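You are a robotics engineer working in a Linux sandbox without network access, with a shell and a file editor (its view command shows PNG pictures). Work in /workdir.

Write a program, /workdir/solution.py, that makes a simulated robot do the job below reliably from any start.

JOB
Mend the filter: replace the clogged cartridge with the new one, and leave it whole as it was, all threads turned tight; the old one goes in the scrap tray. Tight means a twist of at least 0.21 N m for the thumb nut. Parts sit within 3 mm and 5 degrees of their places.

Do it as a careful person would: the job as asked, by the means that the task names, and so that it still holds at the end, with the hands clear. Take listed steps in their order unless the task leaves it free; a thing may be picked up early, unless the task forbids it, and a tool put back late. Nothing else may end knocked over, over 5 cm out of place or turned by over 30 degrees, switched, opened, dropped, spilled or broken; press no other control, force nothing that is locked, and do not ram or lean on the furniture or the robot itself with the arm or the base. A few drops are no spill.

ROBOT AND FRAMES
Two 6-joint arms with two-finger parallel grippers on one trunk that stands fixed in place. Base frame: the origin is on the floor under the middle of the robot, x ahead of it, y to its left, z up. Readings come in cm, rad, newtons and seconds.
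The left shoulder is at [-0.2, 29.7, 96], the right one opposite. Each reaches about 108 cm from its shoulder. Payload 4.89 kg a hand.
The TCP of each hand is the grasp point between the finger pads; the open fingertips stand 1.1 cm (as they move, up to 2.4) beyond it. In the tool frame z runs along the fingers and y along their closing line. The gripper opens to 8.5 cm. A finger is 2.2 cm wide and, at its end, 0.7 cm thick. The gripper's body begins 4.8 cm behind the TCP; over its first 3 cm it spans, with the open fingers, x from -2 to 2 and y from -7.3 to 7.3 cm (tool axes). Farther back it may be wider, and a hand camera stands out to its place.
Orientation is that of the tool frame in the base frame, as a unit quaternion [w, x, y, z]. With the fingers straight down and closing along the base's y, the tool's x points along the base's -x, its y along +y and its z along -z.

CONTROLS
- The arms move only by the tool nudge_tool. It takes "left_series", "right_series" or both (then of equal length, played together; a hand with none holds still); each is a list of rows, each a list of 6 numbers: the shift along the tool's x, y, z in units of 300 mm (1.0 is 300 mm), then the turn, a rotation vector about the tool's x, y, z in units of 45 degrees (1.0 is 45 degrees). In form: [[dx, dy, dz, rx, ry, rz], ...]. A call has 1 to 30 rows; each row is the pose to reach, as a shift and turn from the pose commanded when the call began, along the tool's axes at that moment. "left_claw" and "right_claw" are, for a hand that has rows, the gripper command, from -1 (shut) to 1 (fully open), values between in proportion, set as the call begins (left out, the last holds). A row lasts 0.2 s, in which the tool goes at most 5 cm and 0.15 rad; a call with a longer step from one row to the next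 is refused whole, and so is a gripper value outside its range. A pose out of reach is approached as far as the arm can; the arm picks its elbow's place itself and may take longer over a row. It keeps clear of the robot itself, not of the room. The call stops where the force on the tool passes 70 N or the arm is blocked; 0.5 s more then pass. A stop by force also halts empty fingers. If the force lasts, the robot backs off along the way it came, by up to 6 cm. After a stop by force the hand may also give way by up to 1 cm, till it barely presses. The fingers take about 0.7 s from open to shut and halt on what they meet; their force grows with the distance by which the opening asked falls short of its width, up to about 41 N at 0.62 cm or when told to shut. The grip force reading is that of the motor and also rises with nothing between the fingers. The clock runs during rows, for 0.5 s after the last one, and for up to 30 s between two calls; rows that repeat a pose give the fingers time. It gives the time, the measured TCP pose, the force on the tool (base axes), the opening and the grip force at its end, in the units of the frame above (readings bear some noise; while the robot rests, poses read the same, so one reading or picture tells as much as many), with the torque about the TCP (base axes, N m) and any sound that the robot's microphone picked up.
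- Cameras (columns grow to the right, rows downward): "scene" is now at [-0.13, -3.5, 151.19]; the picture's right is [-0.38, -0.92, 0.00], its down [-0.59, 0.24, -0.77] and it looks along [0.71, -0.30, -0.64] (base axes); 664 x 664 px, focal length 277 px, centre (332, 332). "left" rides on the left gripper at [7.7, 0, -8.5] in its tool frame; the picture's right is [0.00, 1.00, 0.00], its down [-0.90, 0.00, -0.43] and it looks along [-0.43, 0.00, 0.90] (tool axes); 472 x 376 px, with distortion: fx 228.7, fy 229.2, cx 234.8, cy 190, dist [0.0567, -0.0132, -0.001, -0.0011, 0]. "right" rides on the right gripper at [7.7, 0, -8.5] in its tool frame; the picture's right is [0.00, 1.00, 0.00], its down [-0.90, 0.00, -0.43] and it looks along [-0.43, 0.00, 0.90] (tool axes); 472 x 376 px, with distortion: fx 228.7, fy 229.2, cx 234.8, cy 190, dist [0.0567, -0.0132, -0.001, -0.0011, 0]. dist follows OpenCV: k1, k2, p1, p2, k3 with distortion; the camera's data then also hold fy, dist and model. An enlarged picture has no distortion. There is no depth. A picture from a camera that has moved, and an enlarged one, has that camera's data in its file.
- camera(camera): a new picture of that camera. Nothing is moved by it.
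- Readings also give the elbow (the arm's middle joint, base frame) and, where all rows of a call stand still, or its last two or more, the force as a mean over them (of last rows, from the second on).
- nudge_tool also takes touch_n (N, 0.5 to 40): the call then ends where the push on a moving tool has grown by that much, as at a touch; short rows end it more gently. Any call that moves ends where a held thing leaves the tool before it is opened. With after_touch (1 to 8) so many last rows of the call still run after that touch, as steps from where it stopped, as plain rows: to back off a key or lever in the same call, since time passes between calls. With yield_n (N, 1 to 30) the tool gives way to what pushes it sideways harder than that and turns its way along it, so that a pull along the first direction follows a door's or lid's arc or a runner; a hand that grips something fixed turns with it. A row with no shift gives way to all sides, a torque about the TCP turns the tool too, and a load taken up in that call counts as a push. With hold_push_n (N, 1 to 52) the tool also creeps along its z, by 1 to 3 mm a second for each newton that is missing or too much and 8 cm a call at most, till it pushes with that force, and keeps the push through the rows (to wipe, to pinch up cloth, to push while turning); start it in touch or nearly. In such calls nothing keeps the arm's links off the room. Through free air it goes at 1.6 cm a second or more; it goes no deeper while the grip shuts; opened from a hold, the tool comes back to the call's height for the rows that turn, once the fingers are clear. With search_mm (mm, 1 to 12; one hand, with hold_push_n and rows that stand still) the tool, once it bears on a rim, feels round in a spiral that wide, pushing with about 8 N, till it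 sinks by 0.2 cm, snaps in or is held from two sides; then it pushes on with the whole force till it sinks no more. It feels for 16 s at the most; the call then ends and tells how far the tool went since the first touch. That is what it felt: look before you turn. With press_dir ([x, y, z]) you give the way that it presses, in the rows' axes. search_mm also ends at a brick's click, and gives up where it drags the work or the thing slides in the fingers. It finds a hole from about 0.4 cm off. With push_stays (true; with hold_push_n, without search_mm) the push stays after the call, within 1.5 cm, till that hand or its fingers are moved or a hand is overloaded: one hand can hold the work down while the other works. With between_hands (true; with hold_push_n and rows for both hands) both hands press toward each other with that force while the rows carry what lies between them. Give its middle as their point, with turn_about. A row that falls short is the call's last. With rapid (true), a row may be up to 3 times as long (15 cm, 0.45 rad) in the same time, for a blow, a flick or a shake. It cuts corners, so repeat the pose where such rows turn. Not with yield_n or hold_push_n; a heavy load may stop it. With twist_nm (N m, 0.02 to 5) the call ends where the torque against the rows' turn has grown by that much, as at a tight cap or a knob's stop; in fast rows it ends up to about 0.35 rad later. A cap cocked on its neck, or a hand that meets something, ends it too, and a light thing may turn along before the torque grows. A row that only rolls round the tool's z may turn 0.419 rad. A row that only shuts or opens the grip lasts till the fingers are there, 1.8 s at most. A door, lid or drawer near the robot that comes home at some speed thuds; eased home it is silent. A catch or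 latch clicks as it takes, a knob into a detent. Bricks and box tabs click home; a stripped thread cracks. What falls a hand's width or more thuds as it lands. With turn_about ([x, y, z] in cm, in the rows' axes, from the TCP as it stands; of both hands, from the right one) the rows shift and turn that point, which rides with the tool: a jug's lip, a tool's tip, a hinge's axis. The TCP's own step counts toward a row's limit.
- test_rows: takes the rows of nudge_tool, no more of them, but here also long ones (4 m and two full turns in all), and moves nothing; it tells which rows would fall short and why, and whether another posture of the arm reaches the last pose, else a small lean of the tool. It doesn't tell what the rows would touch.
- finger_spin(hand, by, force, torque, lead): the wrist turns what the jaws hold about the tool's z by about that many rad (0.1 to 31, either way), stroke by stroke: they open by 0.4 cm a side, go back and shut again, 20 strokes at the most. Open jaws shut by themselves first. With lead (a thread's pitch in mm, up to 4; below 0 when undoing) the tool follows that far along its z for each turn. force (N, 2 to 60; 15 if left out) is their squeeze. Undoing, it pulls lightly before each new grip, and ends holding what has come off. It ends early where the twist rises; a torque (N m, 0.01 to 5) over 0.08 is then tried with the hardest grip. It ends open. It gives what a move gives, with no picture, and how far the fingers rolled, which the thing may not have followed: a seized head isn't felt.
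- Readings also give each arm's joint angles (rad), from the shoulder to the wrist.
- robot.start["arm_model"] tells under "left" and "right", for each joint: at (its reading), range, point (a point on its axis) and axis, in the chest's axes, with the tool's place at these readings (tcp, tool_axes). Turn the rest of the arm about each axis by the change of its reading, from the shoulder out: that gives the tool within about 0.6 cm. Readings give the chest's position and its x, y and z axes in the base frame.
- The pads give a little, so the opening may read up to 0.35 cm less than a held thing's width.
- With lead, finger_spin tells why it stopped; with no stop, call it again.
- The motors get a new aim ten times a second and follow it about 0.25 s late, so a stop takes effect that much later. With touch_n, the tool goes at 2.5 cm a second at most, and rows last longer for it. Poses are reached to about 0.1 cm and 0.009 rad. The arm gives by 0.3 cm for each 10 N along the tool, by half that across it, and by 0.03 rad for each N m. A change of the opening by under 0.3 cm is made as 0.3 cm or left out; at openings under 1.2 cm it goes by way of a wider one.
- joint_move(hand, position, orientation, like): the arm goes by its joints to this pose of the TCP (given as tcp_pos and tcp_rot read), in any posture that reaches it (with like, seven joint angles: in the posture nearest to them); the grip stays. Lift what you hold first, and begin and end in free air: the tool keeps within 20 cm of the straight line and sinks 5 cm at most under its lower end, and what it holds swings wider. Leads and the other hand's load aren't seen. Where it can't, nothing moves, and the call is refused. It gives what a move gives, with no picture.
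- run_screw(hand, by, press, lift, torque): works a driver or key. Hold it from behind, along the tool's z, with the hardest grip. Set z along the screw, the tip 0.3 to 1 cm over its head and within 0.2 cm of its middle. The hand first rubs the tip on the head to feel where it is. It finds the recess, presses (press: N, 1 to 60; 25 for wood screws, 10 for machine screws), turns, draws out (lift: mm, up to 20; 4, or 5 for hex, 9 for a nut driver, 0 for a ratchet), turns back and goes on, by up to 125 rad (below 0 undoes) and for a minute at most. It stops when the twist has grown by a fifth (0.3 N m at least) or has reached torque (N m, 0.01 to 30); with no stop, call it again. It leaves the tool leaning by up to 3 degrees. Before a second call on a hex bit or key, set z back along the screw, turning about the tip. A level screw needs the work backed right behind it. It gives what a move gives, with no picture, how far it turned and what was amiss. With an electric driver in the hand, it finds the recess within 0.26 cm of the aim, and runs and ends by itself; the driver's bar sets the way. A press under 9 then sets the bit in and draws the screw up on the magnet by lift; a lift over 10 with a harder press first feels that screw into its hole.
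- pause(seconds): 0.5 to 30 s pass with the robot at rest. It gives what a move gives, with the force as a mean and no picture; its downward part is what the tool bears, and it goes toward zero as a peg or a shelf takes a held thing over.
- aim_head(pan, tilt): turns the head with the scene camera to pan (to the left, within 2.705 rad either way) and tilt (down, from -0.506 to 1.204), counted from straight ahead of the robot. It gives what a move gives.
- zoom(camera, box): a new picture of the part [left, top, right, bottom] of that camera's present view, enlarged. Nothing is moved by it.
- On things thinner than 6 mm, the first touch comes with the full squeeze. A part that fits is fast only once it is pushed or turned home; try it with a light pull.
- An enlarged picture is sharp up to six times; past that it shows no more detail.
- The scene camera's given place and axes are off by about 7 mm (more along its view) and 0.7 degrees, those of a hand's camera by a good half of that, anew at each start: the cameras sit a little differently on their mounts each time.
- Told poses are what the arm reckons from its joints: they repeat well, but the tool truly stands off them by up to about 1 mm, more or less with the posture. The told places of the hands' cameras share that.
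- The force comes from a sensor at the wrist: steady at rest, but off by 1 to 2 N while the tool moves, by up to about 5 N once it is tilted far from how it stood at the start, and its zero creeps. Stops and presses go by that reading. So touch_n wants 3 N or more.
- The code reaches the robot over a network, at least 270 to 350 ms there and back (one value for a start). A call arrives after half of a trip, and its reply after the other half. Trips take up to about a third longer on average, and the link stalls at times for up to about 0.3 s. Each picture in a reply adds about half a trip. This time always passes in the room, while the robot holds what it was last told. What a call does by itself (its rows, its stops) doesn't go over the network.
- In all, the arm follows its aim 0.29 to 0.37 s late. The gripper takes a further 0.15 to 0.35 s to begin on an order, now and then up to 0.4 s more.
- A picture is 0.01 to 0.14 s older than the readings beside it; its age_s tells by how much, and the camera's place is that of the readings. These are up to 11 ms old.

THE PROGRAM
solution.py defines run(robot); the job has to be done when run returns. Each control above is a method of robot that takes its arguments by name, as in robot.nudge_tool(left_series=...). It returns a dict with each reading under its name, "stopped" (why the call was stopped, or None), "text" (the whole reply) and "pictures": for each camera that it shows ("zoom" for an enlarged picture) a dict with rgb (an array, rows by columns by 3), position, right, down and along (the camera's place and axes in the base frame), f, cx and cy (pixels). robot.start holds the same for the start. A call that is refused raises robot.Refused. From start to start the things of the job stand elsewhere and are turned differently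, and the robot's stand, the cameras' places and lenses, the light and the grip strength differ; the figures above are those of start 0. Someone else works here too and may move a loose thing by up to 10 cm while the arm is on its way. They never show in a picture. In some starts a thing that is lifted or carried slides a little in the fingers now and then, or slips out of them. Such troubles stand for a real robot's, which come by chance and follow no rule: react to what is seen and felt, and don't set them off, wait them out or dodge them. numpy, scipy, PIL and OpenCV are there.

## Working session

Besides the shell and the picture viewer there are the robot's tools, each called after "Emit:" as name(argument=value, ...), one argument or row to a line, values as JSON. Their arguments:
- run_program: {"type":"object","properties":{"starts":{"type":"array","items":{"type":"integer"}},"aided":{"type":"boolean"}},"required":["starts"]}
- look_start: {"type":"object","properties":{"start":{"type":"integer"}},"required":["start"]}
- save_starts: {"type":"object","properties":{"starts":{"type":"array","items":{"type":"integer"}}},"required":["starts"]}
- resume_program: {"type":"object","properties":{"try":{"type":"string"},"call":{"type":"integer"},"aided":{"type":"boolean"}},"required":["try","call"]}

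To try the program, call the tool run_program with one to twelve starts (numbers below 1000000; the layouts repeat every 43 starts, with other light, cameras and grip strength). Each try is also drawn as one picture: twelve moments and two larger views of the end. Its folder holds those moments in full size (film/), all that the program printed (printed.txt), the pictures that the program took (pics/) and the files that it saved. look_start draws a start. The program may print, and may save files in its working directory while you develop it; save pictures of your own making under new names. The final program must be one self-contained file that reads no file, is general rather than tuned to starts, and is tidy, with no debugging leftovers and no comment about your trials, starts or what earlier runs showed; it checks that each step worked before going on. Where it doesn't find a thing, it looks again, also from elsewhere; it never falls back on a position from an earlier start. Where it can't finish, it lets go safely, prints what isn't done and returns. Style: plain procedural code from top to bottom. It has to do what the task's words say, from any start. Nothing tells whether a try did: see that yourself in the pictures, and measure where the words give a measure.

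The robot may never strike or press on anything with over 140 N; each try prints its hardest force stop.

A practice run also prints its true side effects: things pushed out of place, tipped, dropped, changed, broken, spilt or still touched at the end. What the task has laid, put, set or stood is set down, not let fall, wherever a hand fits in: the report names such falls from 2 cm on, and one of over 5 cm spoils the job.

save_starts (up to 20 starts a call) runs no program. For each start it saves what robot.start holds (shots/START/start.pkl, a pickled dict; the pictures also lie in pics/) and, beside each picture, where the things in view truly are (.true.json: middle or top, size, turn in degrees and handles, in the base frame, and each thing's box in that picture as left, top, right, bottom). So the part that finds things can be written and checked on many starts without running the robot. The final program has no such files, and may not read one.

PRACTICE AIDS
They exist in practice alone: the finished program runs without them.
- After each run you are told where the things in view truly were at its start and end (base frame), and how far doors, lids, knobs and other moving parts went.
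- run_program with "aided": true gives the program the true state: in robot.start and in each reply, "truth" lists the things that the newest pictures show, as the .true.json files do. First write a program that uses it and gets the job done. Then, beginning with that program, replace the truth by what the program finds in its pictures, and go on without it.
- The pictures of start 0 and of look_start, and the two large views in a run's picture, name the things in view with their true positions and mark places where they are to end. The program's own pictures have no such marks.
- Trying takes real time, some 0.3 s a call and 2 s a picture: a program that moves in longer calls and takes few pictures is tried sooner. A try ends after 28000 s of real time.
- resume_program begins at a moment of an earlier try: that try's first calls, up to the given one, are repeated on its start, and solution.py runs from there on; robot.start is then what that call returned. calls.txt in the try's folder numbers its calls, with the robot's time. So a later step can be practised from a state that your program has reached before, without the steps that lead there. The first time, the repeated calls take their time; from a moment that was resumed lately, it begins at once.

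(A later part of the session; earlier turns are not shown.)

View /workdir/v/a.png

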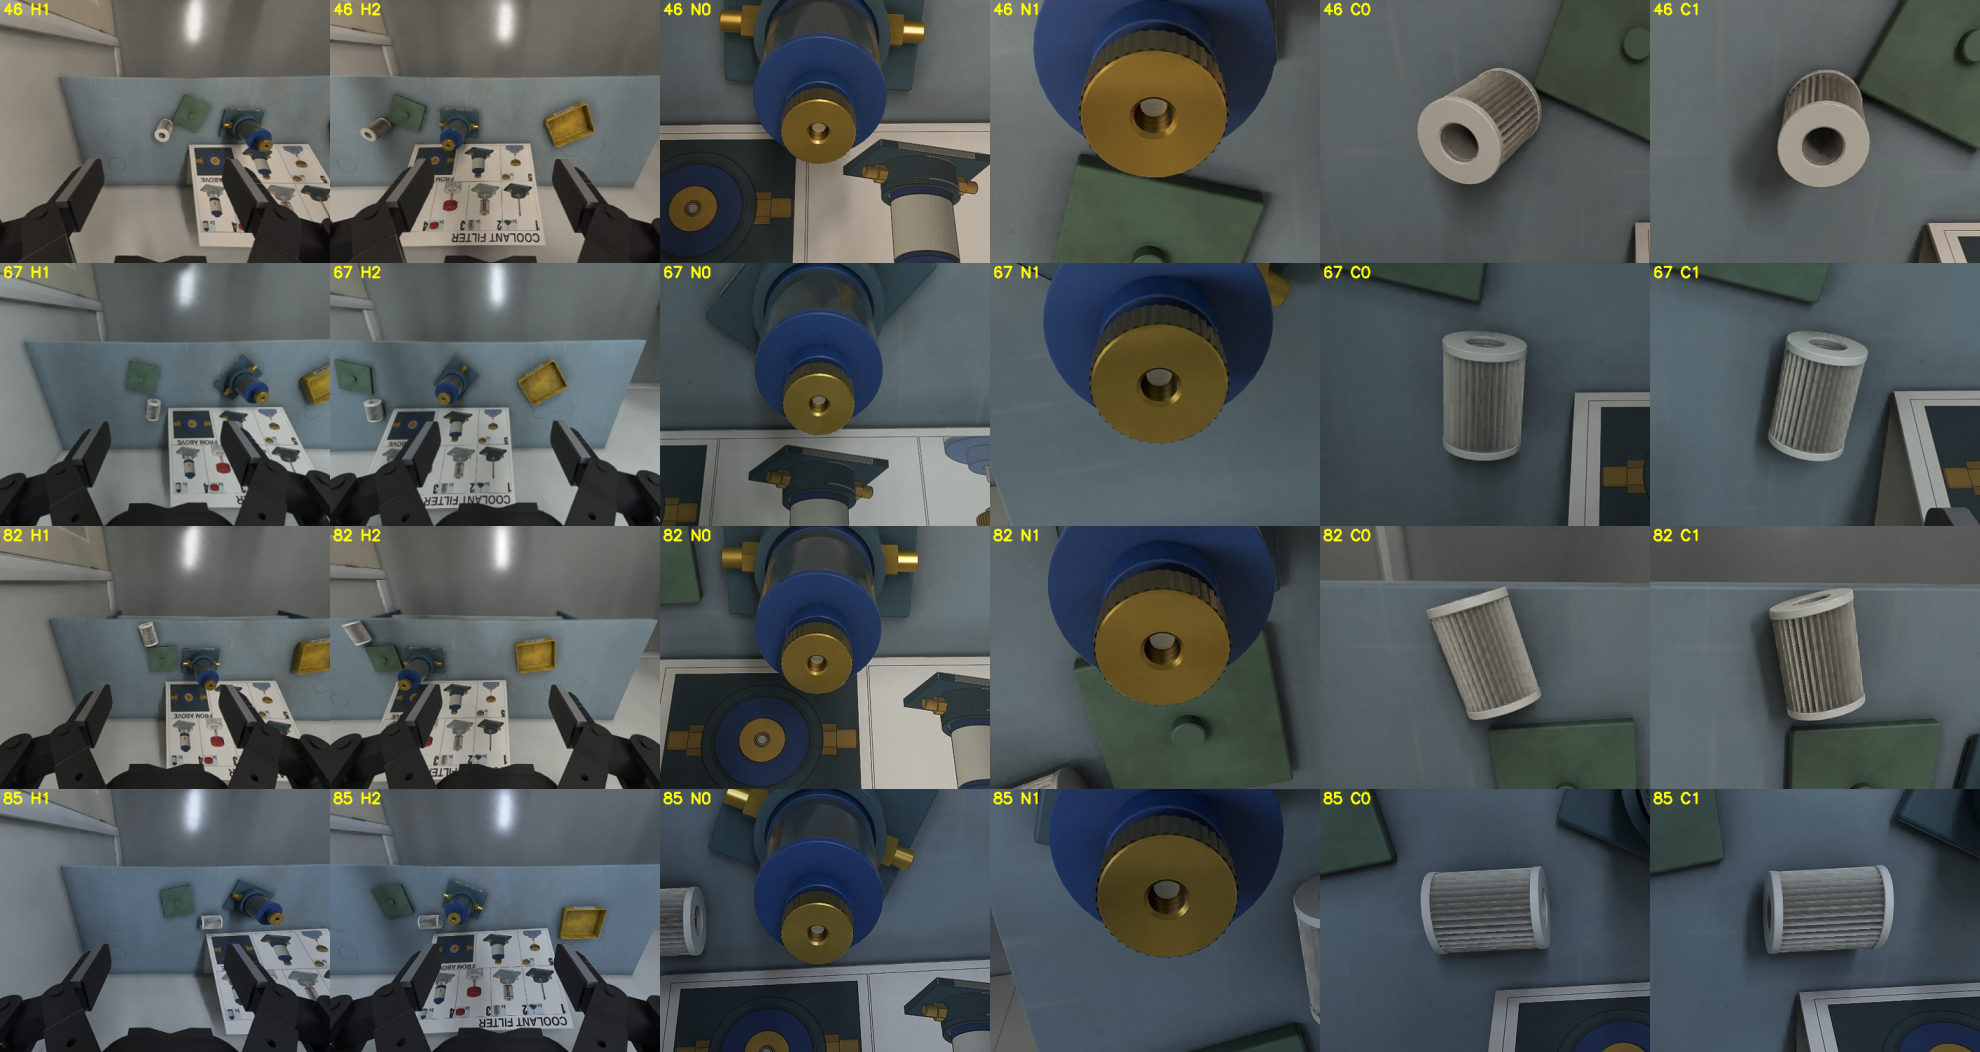

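Emit:
run_program(
  starts=[43,44,45,47,48,49,50,51,52,53,54,55],
  aided=true,
)

```text
start 43: the program ran to its end; ended at 39 s after 21 calls; force stops 0; side effects: none; picture: runs/015_start43/film.png
truly, at the start (base frame, cm): filter base middle [79.9, -26.8, 81.7], turned -105.0 degrees; new cartridge middle [78.1, -55.9, 78.5], turned 3.0 degrees; seal ring middle [79.9, -26.8, 85.3], turned -105.0 degrees; filter bowl middle [79.9, -26.8, 83.0], turned -105.0 degrees; thumb nut middle [79.9, -26.8, 89.0], turned -105.0 degrees; clogged cartridge middle [79.9, -26.8, 81.3], turned -105.0 degrees; scrap tray top [85.3, 4.5, 74.4], turned -110.0 degrees
truly, at the end (base frame, cm): filter base middle [79.9, -26.8, 81.7], turned -105.0 degrees; new cartridge middle [78.1, -55.9, 78.5], turned 3.0 degrees; seal ring middle [79.9, -26.8, 85.3], turned -105.0 degrees; filter bowl middle [79.9, -26.8, 83.0], turned -105.0 degrees; thumb nut middle [79.9, -26.8, 89.0], turned -105.0 degrees; clogged cartridge middle [79.9, -26.8, 81.3], turned -105.0 degrees; scrap tray top [85.3, 4.5, 74.4], turned -110.0 degrees; cartridge board middle [73.9, -57.4, 75.0], turned -91.0 degrees; coolant filter leaflet middle [97.9, -32.2, 87.3], turned -89.0 degrees

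start 44: the program ran to its end; ended at 37 s after 21 calls; force stops 0; side effects: none; picture: runs/015_start44/film.png
truly, at the start (base frame, cm): filter base middle [81.9, -18.5, 81.7], turned -96.0 degrees; new cartridge middle [79.6, -51.1, 78.5], turned 127.0 degrees; seal ring middle [81.9, -18.5, 85.3], turned -96.0 degrees; filter bowl middle [81.9, -18.5, 83.0], turned -96.0 degrees; thumb nut middle [81.9, -18.5, 89.0], turned -96.0 degrees; clogged cartridge middle [81.9, -18.5, 81.3], turned -96.0 degrees; scrap tray top [87.1, 14.1, 74.4], turned -100.0 degrees; cartridge board middle [83.6, -48.0, 75.0], turned -88.0 degrees
truly, at the end (base frame, cm): filter base middle [81.9, -18.5, 81.7], turned -96.0 degrees; new cartridge middle [79.6, -51.1, 78.5], turned 127.0 degrees; filter bowl middle [81.9, -18.5, 83.0], turned -96.0 degrees; thumb nut middle [81.9, -18.5, 89.0], turned -96.0 degrees; clogged cartridge middle [81.9, -18.5, 81.3], turned -96.0 degrees; scrap tray top [87.1, 14.1, 74.4], turned -100.0 degrees; cartridge board middle [83.6, -48.0, 75.0], turned -88.0 degrees

start 45: the program ran to its end; ended at 41 s after 21 calls; force stops 0; side effects: none; picture: runs/015_start45/film.png
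truly, at the start (base frame, cm): filter base middle [84.0, -30.3, 81.7], turned -104.0 degrees; new cartridge middle [82.5, -63.8, 76.3], turned 20.0 degrees; filter bowl middle [84.0, -30.3, 83.0], turned -104.0 degrees; thumb nut middle [84.0, -30.3, 89.0], turned -104.0 degrees; clogged cartridge middle [84.0, -30.3, 81.3], turned -104.0 degrees; scrap tray top [85.9, 3.7, 74.4], turned -112.0 degrees; cartridge board middle [82.1, -53.4, 75.0], turned -79.0 degrees
truly, at the end (base frame, cm): filter base middle [84.0, -30.3, 81.7], turned -104.0 degrees; new cartridge middle [82.5, -63.8, 76.3], turned 20.0 degrees; filter bowl middle [84.0, -30.3, 83.0], turned -104.0 degrees; thumb nut middle [84.0, -30.3, 89.0], turned -104.0 degrees; clogged cartridge middle [84.0, -30.3, 81.3], turned -104.0 degrees; scrap tray top [85.9, 3.7, 74.4], turned -112.0 degrees; cartridge board middle [82.1, -53.4, 75.0], turned -79.0 degrees

start 47: the program ran to its end; ended at 38 s after 21 calls; force stops 0; side effects: none; picture: runs/015_start47/film.png
truly, at the start (base frame, cm): filter base middle [83.4, -18.2, 81.7], turned -102.0 degrees; new cartridge middle [83.1, -48.1, 78.5], turned -111.0 degrees; seal ring middle [83.4, -18.2, 85.3], turned -102.0 degrees; filter bowl middle [83.4, -18.2, 83.0], turned -102.0 degrees; thumb nut middle [83.4, -18.2, 89.0], turned -102.0 degrees; clogged cartridge middle [83.4, -18.2, 81.3], turned -102.0 degrees; scrap tray top [81.4, 11.1, 74.4], turned -88.0 degrees
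truly, at the end (base frame, cm): filter base middle [83.4, -18.2, 81.7], turned -102.0 degrees; new cartridge middle [83.1, -48.1, 78.5], turned -111.0 degrees; seal ring middle [83.4, -18.2, 85.3], turned -102.0 degrees; filter bowl middle [83.4, -18.2, 83.0], turned -102.0 degrees; thumb nut middle [83.4, -18.2, 89.0], turned -102.0 degrees; clogged cartridge middle [83.4, -18.2, 81.3], turned -102.0 degrees; scrap tray top [81.4, 11.1, 74.4], turned -88.0 degrees; cartridge board middle [87.2, -44.7, 75.0], turned -113.0 degrees

start 48: the program ran to its end; ended at 39 s after 21 calls; force stops 0; side effects: none; picture: runs/015_start48/film.png
truly, at the start (base frame, cm): filter base middle [82.6, -16.4, 81.7], turned -126.0 degrees; new cartridge middle [82.4, -44.4, 78.5], turned -107.0 degrees; filter bowl middle [82.6, -16.4, 83.0], turned -126.0 degrees; thumb nut middle [82.6, -16.4, 89.0], turned -126.0 degrees; clogged cartridge middle [82.6, -16.4, 81.3], turned -126.0 degrees; scrap tray top [82.8, 11.1, 74.4], turned -116.0 degrees; scrap tray middle [82.8, 11.1, 75.7], turned -116.0 degrees
truly, at the end (base frame, cm): filter base middle [82.6, -16.4, 81.7], turned -126.0 degrees; new cartridge middle [82.4, -44.4, 78.5], turned -107.0 degrees; filter bowl middle [82.6, -16.4, 83.0], turned -126.0 degrees; thumb nut middle [82.6, -16.4, 89.0], turned -126.0 degrees; clogged cartridge middle [82.6, -16.4, 81.3], turned -126.0 degrees; scrap tray top [82.8, 11.1, 74.4], turned -116.0 degrees; cartridge board middle [79.1, -48.7, 75.0], turned -97.0 degrees

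start 49: the program ran to its end; ended at 39 s after 21 calls; force stops 0; side effects: none; picture: runs/015_start49/film.png
truly, at the start (base frame, cm): filter base middle [71.8, -13.3, 81.7], turned -57.0 degrees; new cartridge middle [79.6, -52.8, 76.3], turned -92.0 degrees; seal ring middle [71.8, -13.3, 85.3], turned -57.0 degrees; filter bowl middle [71.8, -13.3, 83.0], turned -57.0 degrees; thumb nut middle [71.8, -13.3, 89.0], turned -57.0 degrees; clogged cartridge middle [71.8, -13.3, 81.3], turned -57.0 degrees; scrap tray top [73.1, 9.8, 74.4], turned -86.0 degrees; cartridge board middle [68.9, -49.4, 75.0], turned -94.0 degrees; scrap tray middle [73.1, 9.8, 75.7], turned -86.0 degrees; spares carton middle [97.8, -17.8, 118.5], turned -94.0 degrees
truly, at the end (base frame, cm): filter base middle [71.8, -13.3, 81.7], turned -57.0 degrees; new cartridge middle [79.6, -52.8, 76.3], turned -92.0 degrees; filter bowl middle [71.8, -13.3, 83.0], turned -57.0 degrees; thumb nut middle [71.8, -13.3, 89.0], turned -57.0 degrees; clogged cartridge middle [71.8, -13.3, 81.3], turned -57.0 degrees; scrap tray top [73.1, 9.8, 74.4], turned -86.0 degrees; cartridge board middle [68.9, -49.4, 75.0], turned -94.0 degrees

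start 50: the program ran to its end; ended at 39 s after 21 calls; force stops 0; side effects: none; picture: runs/015_start50/film.png
truly, at the start (base frame, cm): filter base middle [86.5, -15.7, 81.7], turned -72.0 degrees; new cartridge middle [79.0, -50.8, 76.3], turned -95.0 degrees; seal ring middle [86.5, -15.7, 85.3], turned -72.0 degrees; filter bowl middle [86.5, -15.7, 83.0], turned -72.0 degrees; thumb nut middle [86.5, -15.7, 89.0], turned -72.0 degrees; clogged cartridge middle [86.5, -15.7, 81.3], turned -72.0 degrees; scrap tray top [91.5, 11.2, 74.4], turned -103.0 degrees
truly, at the end (base frame, cm): filter base middle [86.5, -15.7, 81.7], turned -72.0 degrees; new cartridge middle [79.0, -50.8, 76.3], turned -95.0 degrees; filter bowl middle [86.5, -15.7, 83.0], turned -72.0 degrees; thumb nut middle [86.5, -15.7, 89.0], turned -72.0 degrees; clogged cartridge middle [86.5, -15.7, 81.3], turned -72.0 degrees; scrap tray top [91.5, 11.2, 74.4], turned -103.0 degrees; cartridge board middle [89.0, -54.9, 75.0], turned -93.0 degrees

start 51: the program ran to its end; ended at 37 s after 21 calls; force stops 0; side effects: none; picture: runs/015_start51/film.png
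truly, at the start (base frame, cm): filter base middle [77.9, -27.3, 81.7], turned -142.0 degrees; new cartridge middle [68.1, -44.0, 76.3], turned 109.0 degrees; seal ring middle [77.9, -27.3, 85.3], turned -142.0 degrees; filter bowl middle [77.9, -27.3, 83.0], turned -142.0 degrees; thumb nut middle [77.9, -27.3, 89.0], turned -142.0 degrees; clogged cartridge middle [77.9, -27.3, 81.3], turned -142.0 degrees; scrap tray top [79.3, 16.6, 74.4], turned -71.0 degrees; scrap tray middle [79.3, 16.6, 75.7], turned -71.0 degrees; cartridge board middle [79.0, -43.3, 75.0], turned -81.0 degrees
truly, at the end (base frame, cm): filter base middle [77.9, -27.3, 81.7], turned -142.0 degrees; new cartridge middle [68.1, -44.0, 76.3], turned 109.0 degrees; seal ring middle [77.9, -27.3, 85.3], turned -142.0 degrees; filter bowl middle [77.9, -27.3, 83.0], turned -142.0 degrees; thumb nut middle [77.9, -27.3, 89.0], turned -142.0 degrees; clogged cartridge middle [77.9, -27.3, 81.3], turned -142.0 degrees; scrap tray top [79.3, 16.6, 74.4], turned -71.0 degrees; cartridge board middle [79.0, -43.3, 75.0], turned -81.0 degrees; coolant filter leaflet middle [98.2, -25.7, 87.3], turned -90.0 degrees

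start 52: the program ran to its end; ended at 37 s after 21 calls; force stops 0; side effects: none; picture: runs/015_start52/film.png
truly, at the start (base frame, cm): filter base middle [77.1, -17.7, 81.7], turned -63.0 degrees; new cartridge middle [87.7, -42.4, 76.3], turned -26.0 degrees; seal ring middle [77.1, -17.7, 85.3], turned -63.0 degrees; filter bowl middle [77.1, -17.7, 83.0], turned -63.0 degrees; thumb nut middle [77.1, -17.7, 89.0], turned -63.0 degrees; clogged cartridge middle [77.1, -17.7, 81.3], turned -63.0 degrees; scrap tray top [83.5, 14.5, 74.4], turned -82.0 degrees; scrap tray middle [83.5, 14.5, 75.7], turned -82.0 degrees
truly, at the end (base frame, cm): filter base middle [77.1, -17.7, 81.7], turned -63.0 degrees; new cartridge middle [87.7, -42.4, 76.3], turned -26.0 degrees; seal ring middle [77.1, -17.7, 85.3], turned -63.0 degrees; filter bowl middle [77.1, -17.7, 83.0], turned -63.0 degrees; thumb nut middle [77.1, -17.7, 89.0], turned -63.0 degrees; clogged cartridge middle [77.1, -17.7, 81.3], turned -63.0 degrees; scrap tray top [83.5, 14.5, 74.4], turned -82.0 degrees; cartridge board middle [83.0, -51.8, 75.0], turned -117.0 degrees; coolant filter leaflet middle [97.6, -15.9, 87.3], turned -88.0 degrees; spares carton middle [102.8, -17.8, 118.5], turned -94.0 degrees

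start 53: the program ran to its end; ended at 40 s after 21 calls; force stops 0; side effects: none; picture: runs/015_start53/film.png
truly, at the start (base frame, cm): filter base middle [83.1, -18.2, 81.7], turned -124.0 degrees; new cartridge middle [84.3, -49.2, 78.5], turned 57.0 degrees; seal ring middle [83.1, -18.2, 85.3], turned -124.0 degrees; filter bowl middle [83.1, -18.2, 83.0], turned -124.0 degrees; thumb nut middle [83.1, -18.2, 89.0], turned -124.0 degrees; clogged cartridge middle [83.1, -18.2, 81.3], turned -124.0 degrees; scrap tray top [83.2, 16.0, 74.4], turned -92.0 degrees
truly, at the end (base frame, cm): filter base middle [83.1, -18.2, 81.7], turned -124.0 degrees; new cartridge middle [84.3, -49.2, 78.5], turned 57.0 degrees; seal ring middle [83.1, -18.2, 85.3], turned -124.0 degrees; filter bowl middle [83.1, -18.2, 83.0], turned -124.0 degrees; thumb nut middle [83.1, -18.2, 89.0], turned -124.0 degrees; clogged cartridge middle [83.1, -18.2, 81.3], turned -124.0 degrees; scrap tray top [83.2, 16.0, 74.4], turned -92.0 degrees; cartridge board middle [80.6, -52.1, 75.0], turned -71.0 degrees; coolant filter leaflet middle [103.8, -20.8, 87.3], turned -88.0 degrees

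start 54: the program ran to its end; ended at 40 s after 21 calls; force stops 0; side effects: none; picture: runs/015_start54/film.png
truly, at the start (base frame, cm): filter base middle [77.6, -26.5, 81.7], turned -99.0 degrees; new cartridge middle [79.2, -46.8, 76.3], turned 173.0 degrees; seal ring middle [77.6, -26.5, 85.3], turned -99.0 degrees; filter bowl middle [77.6, -26.5, 83.0], turned -99.0 degrees; thumb nut middle [77.6, -26.5, 89.0], turned -99.0 degrees; clogged cartridge middle [77.6, -26.5, 81.3], turned -99.0 degrees; scrap tray top [82.2, 1.5, 74.4], turned -74.0 degrees; cartridge board middle [79.8, -57.7, 75.0], turned -88.0 degrees
truly, at the end (base frame, cm): filter base middle [77.6, -26.5, 81.7], turned -99.0 degrees; new cartridge middle [79.2, -46.8, 76.3], turned 173.0 degrees; filter bowl middle [77.6, -26.5, 83.0], turned -99.0 degrees; thumb nut middle [77.6, -26.5, 89.0], turned -99.0 degrees; clogged cartridge middle [77.6, -26.5, 81.3], turned -99.0 degrees; scrap tray top [82.2, 1.5, 74.4], turned -74.0 degrees; cartridge board middle [79.8, -57.7, 75.0], turned -88.0 degrees; coolant filter leaflet middle [98.6, -33.1, 87.3], turned -93.0 degrees; spares carton middle [102.8, -27.8, 118.5], turned -94.0 degrees

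start 55: the program ran to its end; ended at 39 s after 21 calls; force stops 0; side effects: none; picture: runs/015_start55/film.png
truly, at the start (base frame, cm): filter base middle [82.6, -12.4, 81.7], turned -132.0 degrees; new cartridge middle [84.9, -48.6, 78.5], turned -70.0 degrees; filter bowl middle [82.6, -12.4, 83.0], turned -132.0 degrees; thumb nut middle [82.6, -12.4, 89.0], turned -132.0 degrees; clogged cartridge middle [82.6, -12.4, 81.3], turned -132.0 degrees; scrap tray top [91.0, 14.5, 74.4], turned -73.0 degrees
truly, at the end (base frame, cm): filter base middle [82.6, -12.4, 81.7], turned -132.0 degrees; new cartridge middle [84.9, -48.6, 78.5], turned -70.0 degrees; filter bowl middle [82.6, -12.4, 83.0], turned -132.0 degrees; thumb nut middle [82.6, -12.4, 89.0], turned -132.0 degrees; clogged cartridge middle [82.6, -12.4, 81.3], turned -132.0 degrees; scrap tray top [91.0, 14.5, 74.4], turned -73.0 degrees; cartridge board middle [82.3, -45.5, 75.0], turned -88.0 degrees; coolant filter leaflet middle [103.2, -18.4, 87.3], turned -92.0 degrees
```

Emit:
run_program(
  starts=[56,57,58,59,60,62,65,66,68,69,71,72],
  aided=true,
)

```text
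start 56: the program ran to its end; ended at 39 s after 21 calls; force stops 0; side effects: none; picture: runs/016_start56/film.png
truly, at the start (base frame, cm): filter base middle [83.7, -28.1, 81.7], turned -80.0 degrees; new cartridge middle [86.3, -50.0, 77.8], turned 30.0 degrees; seal ring middle [83.7, -28.1, 85.3], turned -80.0 degrees; filter bowl middle [83.7, -28.1, 83.0], turned -80.0 degrees; thumb nut middle [83.7, -28.1, 89.0], turned -80.0 degrees; clogged cartridge middle [83.7, -28.1, 81.3], turned -80.0 degrees; scrap tray top [86.1, 0.3, 74.4], turned -74.0 degrees; cartridge board middle [81.7, -58.6, 75.0], turned -81.0 degrees
truly, at the end (base frame, cm): filter base middle [83.7, -28.1, 81.7], turned -80.0 degrees; new cartridge middle [86.3, -50.0, 77.8], turned 30.0 degrees; seal ring middle [83.7, -28.1, 85.3], turned -80.0 degrees; filter bowl middle [83.7, -28.1, 83.0], turned -80.0 degrees; thumb nut middle [83.7, -28.1, 89.0], turned -80.0 degrees; clogged cartridge middle [83.7, -28.1, 81.3], turned -80.0 degrees; scrap tray top [86.1, 0.3, 74.4], turned -74.0 degrees; cartridge board middle [81.7, -58.6, 75.0], turned -81.0 degrees; coolant filter leaflet middle [103.5, -30.7, 87.3], turned -90.0 degrees; spares carton middle [107.8, -27.8, 118.5], turned -94.0 degrees

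start 57: the program ran to its end; ended at 38 s after 21 calls; force stops 0; side effects: none; picture: runs/016_start57/film.png
truly, at the start (base frame, cm): filter base middle [81.9, -20.9, 81.7], turned -66.0 degrees; new cartridge middle [74.9, -55.6, 76.3], turned -49.0 degrees; seal ring middle [81.9, -20.9, 85.3], turned -66.0 degrees; filter bowl middle [81.9, -20.9, 83.0], turned -66.0 degrees; thumb nut middle [81.9, -20.9, 89.0], turned -66.0 degrees; clogged cartridge middle [81.9, -20.9, 81.3], turned -66.0 degrees; scrap tray top [83.3, 9.1, 74.4], turned -85.0 degrees; cartridge board middle [85.7, -47.4, 75.0], turned -101.0 degrees; scrap tray middle [83.3, 9.1, 75.7], turned -85.0 degrees
truly, at the end (base frame, cm): filter base middle [81.9, -20.9, 81.7], turned -66.0 degrees; new cartridge middle [74.9, -55.6, 76.3], turned -49.0 degrees; filter bowl middle [81.9, -20.9, 83.0], turned -66.0 degrees; thumb nut middle [81.9, -20.9, 89.0], turned -66.0 degrees; clogged cartridge middle [81.9, -20.9, 81.3], turned -66.0 degrees; scrap tray top [83.3, 9.1, 74.4], turned -85.0 degrees; cartridge board middle [85.7, -47.4, 75.0], turned -101.0 degrees

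start 58: the program ran to its end; ended at 40 s after 21 calls; force stops 0; side effects: none; picture: runs/016_start58/film.png
truly, at the start (base frame, cm): filter base middle [72.6, -14.8, 81.7], turned -52.0 degrees; new cartridge middle [66.9, -59.4, 76.3], turned -7.0 degrees; filter bowl middle [72.6, -14.8, 83.0], turned -52.0 degrees; thumb nut middle [72.6, -14.8, 89.0], turned -52.0 degrees; clogged cartridge middle [72.6, -14.8, 81.3], turned -52.0 degrees; scrap tray top [74.8, 15.2, 74.4], turned -101.0 degrees; cartridge board middle [71.2, -49.7, 75.0], turned -103.0 degrees
truly, at the end (base frame, cm): filter base middle [72.6, -14.8, 81.7], turned -52.0 degrees; new cartridge middle [66.9, -59.4, 76.3], turned -7.0 degrees; filter bowl middle [72.6, -14.8, 83.0], turned -52.0 degrees; thumb nut middle [72.6, -14.8, 89.0], turned -52.0 degrees; clogged cartridge middle [72.6, -14.8, 81.3], turned -52.0 degrees; scrap tray top [74.8, 15.2, 74.4], turned -101.0 degrees; cartridge board middle [71.2, -49.7, 75.0], turned -103.0 degrees

start 59: the program ran to its end; ended at 37 s after 21 calls; force stops 0; side effects: none; picture: runs/016_start59/film.png
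truly, at the start (base frame, cm): filter base middle [82.4, -18.1, 81.7], turned -85.0 degrees; new cartridge middle [84.4, -36.4, 76.3], turned -180.0 degrees; seal ring middle [82.4, -18.1, 85.3], turned -85.0 degrees; filter bowl middle [82.4, -18.1, 83.0], turned -85.0 degrees; thumb nut middle [82.4, -18.1, 89.0], turned -85.0 degrees; clogged cartridge middle [82.4, -18.1, 81.3], turned -85.0 degrees; scrap tray top [85.0, 11.9, 74.4], turned -82.0 degrees; cartridge board middle [83.4, -47.7, 75.0], turned -101.0 degrees
truly, at the end (base frame, cm): filter base middle [82.4, -18.1, 81.7], turned -85.0 degrees; new cartridge middle [84.4, -36.4, 76.3], turned -180.0 degrees; seal ring middle [82.4, -18.1, 85.3], turned -85.0 degrees; filter bowl middle [82.4, -18.1, 83.0], turned -85.0 degrees; thumb nut middle [82.4, -18.1, 89.0], turned -85.0 degrees; clogged cartridge middle [82.4, -18.1, 81.3], turned -85.0 degrees; scrap tray top [85.0, 11.9, 74.4], turned -82.0 degrees; cartridge board middle [83.4, -47.7, 75.0], turned -101.0 degrees; coolant filter leaflet middle [103.8, -22.8, 87.3], turned -87.0 degrees; spares carton middle [107.8, -17.8, 118.5], turned -94.0 degrees

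start 60: the program ran to its end; ended at 40 s after 21 calls; force stops 0; side effects: none; picture: runs/016_start60/film.png
truly, at the start (base frame, cm): filter base middle [83.6, -19.9, 81.7], turned -115.0 degrees; new cartridge middle [84.2, -56.0, 77.8], turned 106.0 degrees; filter bowl middle [83.6, -19.9, 83.0], turned -115.0 degrees; thumb nut middle [83.6, -19.9, 89.0], turned -115.0 degrees; clogged cartridge middle [83.6, -19.9, 81.3], turned -115.0 degrees; scrap tray top [82.2, 9.0, 74.4], turned -99.0 degrees; scrap tray middle [82.2, 9.0, 75.7], turned -99.0 degrees
truly, at the end (base frame, cm): filter base middle [83.6, -19.9, 81.7], turned -115.0 degrees; new cartridge middle [84.2, -56.0, 77.8], turned 106.0 degrees; filter bowl middle [83.6, -19.9, 83.0], turned -115.0 degrees; thumb nut middle [83.6, -19.9, 89.0], turned -115.0 degrees; clogged cartridge middle [83.6, -19.9, 81.3], turned -115.0 degrees; scrap tray top [82.2, 9.0, 74.4], turned -99.0 degrees; cartridge board middle [84.1, -48.0, 75.0], turned -103.0 degrees

start 62: the program ran to its end; ended at 39 s after 21 calls; force stops 0; side effects: none; picture: runs/016_start62/film.png
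truly, at the start (base frame, cm): filter base middle [84.4, -28.5, 81.7], turned -83.0 degrees; new cartridge middle [75.8, -55.3, 76.3], turned -115.0 degrees; filter bowl middle [84.4, -28.5, 83.0], turned -83.0 degrees; thumb nut middle [84.4, -28.5, 89.0], turned -83.0 degrees; clogged cartridge middle [84.4, -28.5, 81.3], turned -83.0 degrees; scrap tray top [82.0, -3.3, 74.4], turned -99.0 degrees
truly, at the end (base frame, cm): filter base middle [84.4, -28.5, 81.7], turned -83.0 degrees; new cartridge middle [75.8, -55.3, 76.3], turned -115.0 degrees; filter bowl middle [84.4, -28.5, 83.0], turned -83.0 degrees; thumb nut middle [84.4, -28.5, 89.0], turned -83.0 degrees; clogged cartridge middle [84.4, -28.5, 81.3], turned -83.0 degrees; scrap tray top [82.0, -3.3, 74.4], turned -99.0 degrees; cartridge board middle [86.3, -56.3, 75.0], turned -108.0 degrees

start 65: the program ran to its end; ended at 39 s after 21 calls; force stops 0; side effects: none; picture: runs/016_start65/film.png
truly, at the start (base frame, cm): filter base middle [77.6, -22.8, 81.7], turned -147.0 degrees; new cartridge middle [73.8, -40.7, 77.8], turned 49.0 degrees; seal ring middle [77.6, -22.8, 85.3], turned -147.0 degrees; filter bowl middle [77.6, -22.8, 83.0], turned -147.0 degrees; thumb nut middle [77.6, -22.8, 89.0], turned -147.0 degrees; clogged cartridge middle [77.6, -22.8, 81.3], turned -147.0 degrees; scrap tray top [76.9, 11.2, 74.4], turned -60.0 degrees; scrap tray middle [76.9, 11.2, 75.7], turned -60.0 degrees
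truly, at the end (base frame, cm): filter base middle [77.6, -22.8, 81.7], turned -147.0 degrees; new cartridge middle [73.8, -40.7, 77.8], turned 49.0 degrees; seal ring middle [77.6, -22.8, 85.3], turned -147.0 degrees; filter bowl middle [77.6, -22.8, 83.0], turned -147.0 degrees; thumb nut middle [77.6, -22.8, 89.0], turned -147.0 degrees; clogged cartridge middle [77.6, -22.8, 81.3], turned -147.0 degrees; scrap tray top [76.9, 11.2, 74.4], turned -60.0 degrees; cartridge board middle [78.8, -49.2, 75.0], turned -105.0 degrees; coolant filter leaflet middle [97.6, -24.2, 87.3], turned -90.0 degrees

start 66: the program ran to its end; ended at 37 s after 21 calls; force stops 0; side effects: none; picture: runs/016_start66/film.png
truly, at the start (base frame, cm): filter base middle [82.4, -11.9, 81.7], turned -118.0 degrees; new cartridge middle [77.6, -36.4, 76.3], turned 175.0 degrees; filter bowl middle [82.4, -11.9, 83.0], turned -118.0 degrees; thumb nut middle [82.4, -11.9, 89.0], turned -118.0 degrees; clogged cartridge middle [82.4, -11.9, 81.3], turned -118.0 degrees; scrap tray top [79.0, 16.4, 74.4], turned -84.0 degrees
truly, at the end (base frame, cm): filter base middle [82.4, -11.9, 81.7], turned -118.0 degrees; new cartridge middle [77.6, -36.4, 76.3], turned 175.0 degrees; filter bowl middle [82.4, -11.9, 83.0], turned -118.0 degrees; thumb nut middle [82.4, -11.9, 89.0], turned -118.0 degrees; clogged cartridge middle [82.4, -11.9, 81.3], turned -118.0 degrees; scrap tray top [79.0, 16.4, 74.4], turned -84.0 degrees; cartridge board middle [79.4, -47.9, 75.0], turned -90.0 degrees; coolant filter leaflet middle [101.9, -24.1, 87.3], turned -90.0 degrees; spares carton middle [107.8, -17.8, 118.5], turned -94.0 degrees

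start 68: the program ran to its end; ended at 40 s after 21 calls; force stops 0; side effects: none; picture: runs/016_start68/film.png
truly, at the start (base frame, cm): filter base middle [88.2, -34.3, 81.7], turned -39.0 degrees; new cartridge middle [83.8, -57.5, 77.8], turned 141.0 degrees; filter bowl middle [88.2, -34.3, 83.0], turned -39.0 degrees; thumb nut middle [88.2, -34.3, 89.0], turned -39.0 degrees; clogged cartridge middle [88.2, -34.3, 81.3], turned -39.0 degrees; scrap tray top [89.1, 10.9, 74.4], turned -63.0 degrees
truly, at the end (base frame, cm): filter base middle [88.2, -34.3, 81.7], turned -39.0 degrees; new cartridge middle [83.8, -57.5, 77.8], turned 141.0 degrees; filter bowl middle [88.2, -34.3, 83.0], turned -39.0 degrees; thumb nut middle [88.2, -34.3, 89.0], turned -39.0 degrees; clogged cartridge middle [88.2, -34.3, 81.3], turned -39.0 degrees; scrap tray top [89.1, 10.9, 74.4], turned -63.0 degrees; cartridge board middle [90.7, -50.8, 75.0], turned -101.0 degrees

start 69: the program ran to its end; ended at 39 s after 21 calls; force stops 0; side effects: none; picture: runs/016_start69/film.png
truly, at the start (base frame, cm): filter base middle [82.7, -23.7, 81.7], turned -76.0 degrees; new cartridge middle [78.3, -54.8, 76.3], turned -35.0 degrees; filter bowl middle [82.7, -23.7, 83.0], turned -76.0 degrees; thumb nut middle [82.7, -23.7, 89.0], turned -76.0 degrees; clogged cartridge middle [82.7, -23.7, 81.3], turned -76.0 degrees; scrap tray top [79.6, 15.4, 74.4], turned -78.0 degrees; cartridge board middle [83.0, -45.2, 75.0], turned -73.0 degrees
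truly, at the end (base frame, cm): filter base middle [82.7, -23.7, 81.7], turned -76.0 degrees; new cartridge middle [78.3, -54.8, 76.3], turned -35.0 degrees; filter bowl middle [82.7, -23.7, 83.0], turned -76.0 degrees; thumb nut middle [82.7, -23.7, 89.0], turned -76.0 degrees; clogged cartridge middle [82.7, -23.7, 81.3], turned -76.0 degrees; scrap tray top [79.6, 15.4, 74.4], turned -78.0 degrees; cartridge board middle [83.0, -45.2, 75.0], turned -73.0 degrees

start 71: the program ran to its end; ended at 38 s after 21 calls; force stops 0; side effects: none; picture: runs/016_start71/film.png
truly, at the start (base frame, cm): filter base middle [82.8, -18.9, 81.7], turned -52.0 degrees; new cartridge middle [74.3, -51.3, 76.3], turned 128.0 degrees; seal ring middle [82.8, -18.9, 85.3], turned -52.0 degrees; filter bowl middle [82.8, -18.9, 83.0], turned -52.0 degrees; thumb nut middle [82.8, -18.9, 89.0], turned -52.0 degrees; clogged cartridge middle [82.8, -18.9, 81.3], turned -52.0 degrees; scrap tray top [90.0, 13.1, 74.4], turned -100.0 degrees; cartridge board middle [85.8, -48.4, 75.0], turned -62.0 degrees
truly, at the end (base frame, cm): filter base middle [82.8, -18.9, 81.7], turned -52.0 degrees; new cartridge middle [74.3, -51.3, 76.3], turned 128.0 degrees; seal ring middle [82.8, -18.9, 85.3], turned -52.0 degrees; filter bowl middle [82.8, -18.9, 83.0], turned -52.0 degrees; thumb nut middle [82.8, -18.9, 89.0], turned -52.0 degrees; clogged cartridge middle [82.8, -18.9, 81.3], turned -52.0 degrees; scrap tray top [90.0, 13.1, 74.4], turned -100.0 degrees; cartridge board middle [85.8, -48.4, 75.0], turned -62.0 degrees

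start 72: the program ran to its end; ended at 38 s after 21 calls; force stops 0; side effects: none; picture: runs/016_start72/film.png
truly, at the start (base frame, cm): filter base middle [78.1, -39.8, 81.7], turned -50.0 degrees; new cartridge middle [74.4, -64.3, 78.5], turned 83.0 degrees; seal ring middle [78.1, -39.8, 85.3], turned -50.0 degrees; filter bowl middle [78.1, -39.8, 83.0], turned -50.0 degrees; thumb nut middle [78.1, -39.8, 89.0], turned -50.0 degrees; clogged cartridge middle [78.1, -39.8, 81.3], turned -50.0 degrees; scrap tray top [80.1, -3.9, 74.4], turned -105.0 degrees
truly, at the end (base frame, cm): filter base middle [78.1, -39.8, 81.7], turned -50.0 degrees; new cartridge middle [74.4, -64.3, 78.5], turned 83.0 degrees; seal ring middle [78.1, -39.8, 85.3], turned -50.0 degrees; filter bowl middle [78.1, -39.8, 83.0], turned -50.0 degrees; thumb nut middle [78.1, -39.8, 89.0], turned -50.0 degrees; clogged cartridge middle [78.1, -39.8, 81.3], turned -50.0 degrees; scrap tray top [80.1, -3.9, 74.4], turned -105.0 degrees; cartridge board middle [79.8, -62.6, 75.0], turned -102.0 degrees
```

Emit:
run_program(
  starts=[73,74,75,77,79,83,84],
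  aided=true,
)

```text
start 73: the program ran to its end; ended at 40 s after 21 calls; force stops 0; side effects: none; picture: runs/017_start73/film.png
truly, at the start (base frame, cm): filter base middle [86.3, -25.5, 81.7], turned -99.0 degrees; new cartridge middle [91.6, -54.1, 78.5], turned -37.0 degrees; seal ring middle [86.3, -25.5, 85.3], turned -99.0 degrees; filter bowl middle [86.3, -25.5, 83.0], turned -99.0 degrees; thumb nut middle [86.3, -25.5, 89.0], turned -99.0 degrees; clogged cartridge middle [86.3, -25.5, 81.3], turned -99.0 degrees; scrap tray top [92.6, 10.2, 74.4], turned -113.0 degrees
truly, at the end (base frame, cm): filter base middle [86.3, -25.5, 81.7], turned -99.0 degrees; new cartridge middle [91.6, -54.1, 78.5], turned -37.0 degrees; filter bowl middle [86.3, -25.5, 83.0], turned -99.0 degrees; thumb nut middle [86.3, -25.5, 89.0], turned -99.0 degrees; clogged cartridge middle [86.3, -25.5, 81.3], turned -99.0 degrees; scrap tray top [92.6, 10.2, 74.4], turned -113.0 degrees; cartridge board middle [88.1, -56.1, 75.0], turned -73.0 degrees; coolant filter leaflet middle [107.6, -29.4, 87.3], turned -90.0 degrees

start 74: the program ran to its end; ended at 37 s after 21 calls; force stops 0; side effects: none; picture: runs/017_start74/film.png
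truly, at the start (base frame, cm): filter base middle [90.2, -31.4, 81.7], turned -68.0 degrees; new cartridge middle [88.1, -46.4, 78.5], turned -152.0 degrees; seal ring middle [90.2, -31.4, 85.3], turned -68.0 degrees; filter bowl middle [90.2, -31.4, 83.0], turned -68.0 degrees; thumb nut middle [90.2, -31.4, 89.0], turned -68.0 degrees; clogged cartridge middle [90.2, -31.4, 81.3], turned -68.0 degrees; scrap tray top [90.4, 15.5, 74.4], turned -107.0 degrees; scrap tray middle [90.4, 15.5, 75.7], turned -107.0 degrees
truly, at the end (base frame, cm): filter base middle [90.2, -31.4, 81.7], turned -68.0 degrees; new cartridge middle [88.1, -46.4, 78.5], turned -152.0 degrees; seal ring middle [90.2, -31.4, 85.3], turned -68.0 degrees; filter bowl middle [90.2, -31.4, 83.0], turned -68.0 degrees; thumb nut middle [90.2, -31.4, 89.0], turned -68.0 degrees; clogged cartridge middle [90.2, -31.4, 81.3], turned -68.0 degrees; scrap tray top [90.4, 15.5, 74.4], turned -107.0 degrees; cartridge board middle [90.8, -48.6, 75.0], turned -81.0 degrees; coolant filter leaflet middle [111.0, -26.0, 87.3], turned -90.0 degrees

start 75: the program ran to its end; ended at 39 s after 21 calls; force stops 0; side effects: none; picture: runs/017_start75/film.png
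truly, at the start (base frame, cm): filter base middle [82.2, -27.6, 81.7], turned -53.0 degrees; new cartridge middle [90.4, -53.3, 76.3], turned -75.0 degrees; filter bowl middle [82.2, -27.6, 83.0], turned -53.0 degrees; thumb nut middle [82.2, -27.6, 89.0], turned -53.0 degrees; clogged cartridge middle [82.2, -27.6, 81.3], turned -53.0 degrees; scrap tray top [83.2, -2.1, 74.4], turned -64.0 degrees; cartridge board middle [82.4, -59.3, 75.0], turned -66.0 degrees
truly, at the end (base frame, cm): filter base middle [82.2, -27.6, 81.7], turned -53.0 degrees; new cartridge middle [90.4, -53.3, 76.3], turned -75.0 degrees; filter bowl middle [82.2, -27.6, 83.0], turned -53.0 degrees; thumb nut middle [82.2, -27.6, 89.0], turned -53.0 degrees; clogged cartridge middle [82.2, -27.6, 81.3], turned -53.0 degrees; scrap tray top [83.2, -2.1, 74.4], turned -64.0 degrees; cartridge board middle [82.4, -59.3, 75.0], turned -66.0 degrees; coolant filter leaflet middle [103.9, -31.3, 87.3], turned -90.0 degrees; spares carton middle [107.8, -27.8, 118.5], turned -94.0 degrees

start 77: the program ran to its end; ended at 37 s after 21 calls; force stops 0; side effects: none; picture: runs/017_start77/film.png
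truly, at the start (base frame, cm): filter base middle [83.5, -18.3, 81.7], turned -55.0 degrees; new cartridge middle [79.1, -41.0, 76.3], turned -105.0 degrees; seal ring middle [83.5, -18.3, 85.3], turned -55.0 degrees; filter bowl middle [83.5, -18.3, 83.0], turned -55.0 degrees; thumb nut middle [83.5, -18.3, 89.0], turned -55.0 degrees; clogged cartridge middle [83.5, -18.3, 81.3], turned -55.0 degrees; scrap tray top [83.8, 12.7, 74.4], turned -85.0 degrees
truly, at the end (base frame, cm): filter base middle [83.5, -18.3, 81.7], turned -55.0 degrees; new cartridge middle [79.1, -41.0, 76.3], turned -105.0 degrees; seal ring middle [83.5, -18.3, 85.3], turned -55.0 degrees; filter bowl middle [83.5, -18.3, 83.0], turned -55.0 degrees; thumb nut middle [83.5, -18.3, 89.0], turned -55.0 degrees; clogged cartridge middle [83.5, -18.3, 81.3], turned -55.0 degrees; scrap tray top [83.8, 12.7, 74.4], turned -85.0 degrees; cartridge board middle [89.8, -43.9, 75.0], turned -102.0 degrees; coolant filter leaflet middle [103.9, -15.0, 87.3], turned -90.0 degrees

start 79: the program ran to its end; ended at 39 s after 21 calls; force stops 0; side effects: none; picture: runs/017_start79/film.png
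truly, at the start (base frame, cm): filter base middle [85.9, -24.1, 81.7], turned -120.0 degrees; new cartridge middle [77.2, -51.0, 76.3], turned -83.0 degrees; filter bowl middle [85.9, -24.1, 83.0], turned -120.0 degrees; thumb nut middle [85.9, -24.1, 89.0], turned -120.0 degrees; clogged cartridge middle [85.9, -24.1, 81.3], turned -120.0 degrees; scrap tray top [91.6, 15.8, 74.4], turned -114.0 degrees
truly, at the end (base frame, cm): filter base middle [85.9, -24.1, 81.7], turned -120.0 degrees; new cartridge middle [77.2, -51.0, 76.3], turned -83.0 degrees; filter bowl middle [85.9, -24.1, 83.0], turned -120.0 degrees; thumb nut middle [85.9, -24.1, 89.0], turned -120.0 degrees; clogged cartridge middle [85.9, -24.1, 81.3], turned -120.0 degrees; scrap tray top [91.6, 15.8, 74.4], turned -114.0 degrees; cartridge board middle [89.1, -46.2, 75.0], turned -91.0 degrees

start 83: the program ran to its end; ended at 39 s after 21 calls; force stops 0; side effects: none; picture: runs/017_start83/film.png
truly, at the start (base frame, cm): filter base middle [87.5, -21.0, 81.7], turned -124.0 degrees; new cartridge middle [80.2, -54.5, 77.8], turned -30.0 degrees; filter bowl middle [87.5, -21.0, 83.0], turned -124.0 degrees; thumb nut middle [87.5, -21.0, 89.0], turned -124.0 degrees; clogged cartridge middle [87.5, -21.0, 81.3], turned -124.0 degrees; scrap tray top [89.6, 9.4, 74.4], turned -91.0 degrees
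truly, at the end (base frame, cm): filter base middle [87.5, -21.0, 81.7], turned -124.0 degrees; new cartridge middle [80.2, -54.5, 77.8], turned -30.0 degrees; filter bowl middle [87.5, -21.0, 83.0], turned -124.0 degrees; thumb nut middle [87.5, -21.0, 89.0], turned -124.0 degrees; clogged cartridge middle [87.5, -21.0, 81.3], turned -124.0 degrees; scrap tray top [89.6, 9.4, 74.4], turned -91.0 degrees; cartridge board middle [89.1, -50.1, 75.0], turned -102.0 degrees

start 84: the program ran to its end; ended at 39 s after 21 calls; force stops 0; side effects: none; picture: runs/017_start84/film.png
truly, at the start (base frame, cm): filter base middle [82.3, -31.2, 81.7], turned -55.0 degrees; new cartridge middle [81.2, -57.3, 76.3], turned -26.0 degrees; seal ring middle [82.3, -31.2, 85.3], turned -55.0 degrees; filter bowl middle [82.3, -31.2, 83.0], turned -55.0 degrees; thumb nut middle [82.3, -31.2, 89.0], turned -55.0 degrees; clogged cartridge middle [82.3, -31.2, 81.3], turned -55.0 degrees; scrap tray top [81.1, 4.8, 74.4], turned -84.0 degrees
truly, at the end (base frame, cm): filter base middle [82.3, -31.2, 81.7], turned -55.0 degrees; new cartridge middle [81.2, -57.3, 76.3], turned -26.0 degrees; filter bowl middle [82.3, -31.2, 83.0], turned -55.0 degrees; thumb nut middle [82.3, -31.2, 89.0], turned -55.0 degrees; clogged cartridge middle [82.3, -31.2, 81.3], turned -55.0 degrees; scrap tray top [81.1, 4.8, 74.4], turned -84.0 degrees; cartridge board middle [88.0, -49.6, 75.0], turned -120.0 degrees
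```

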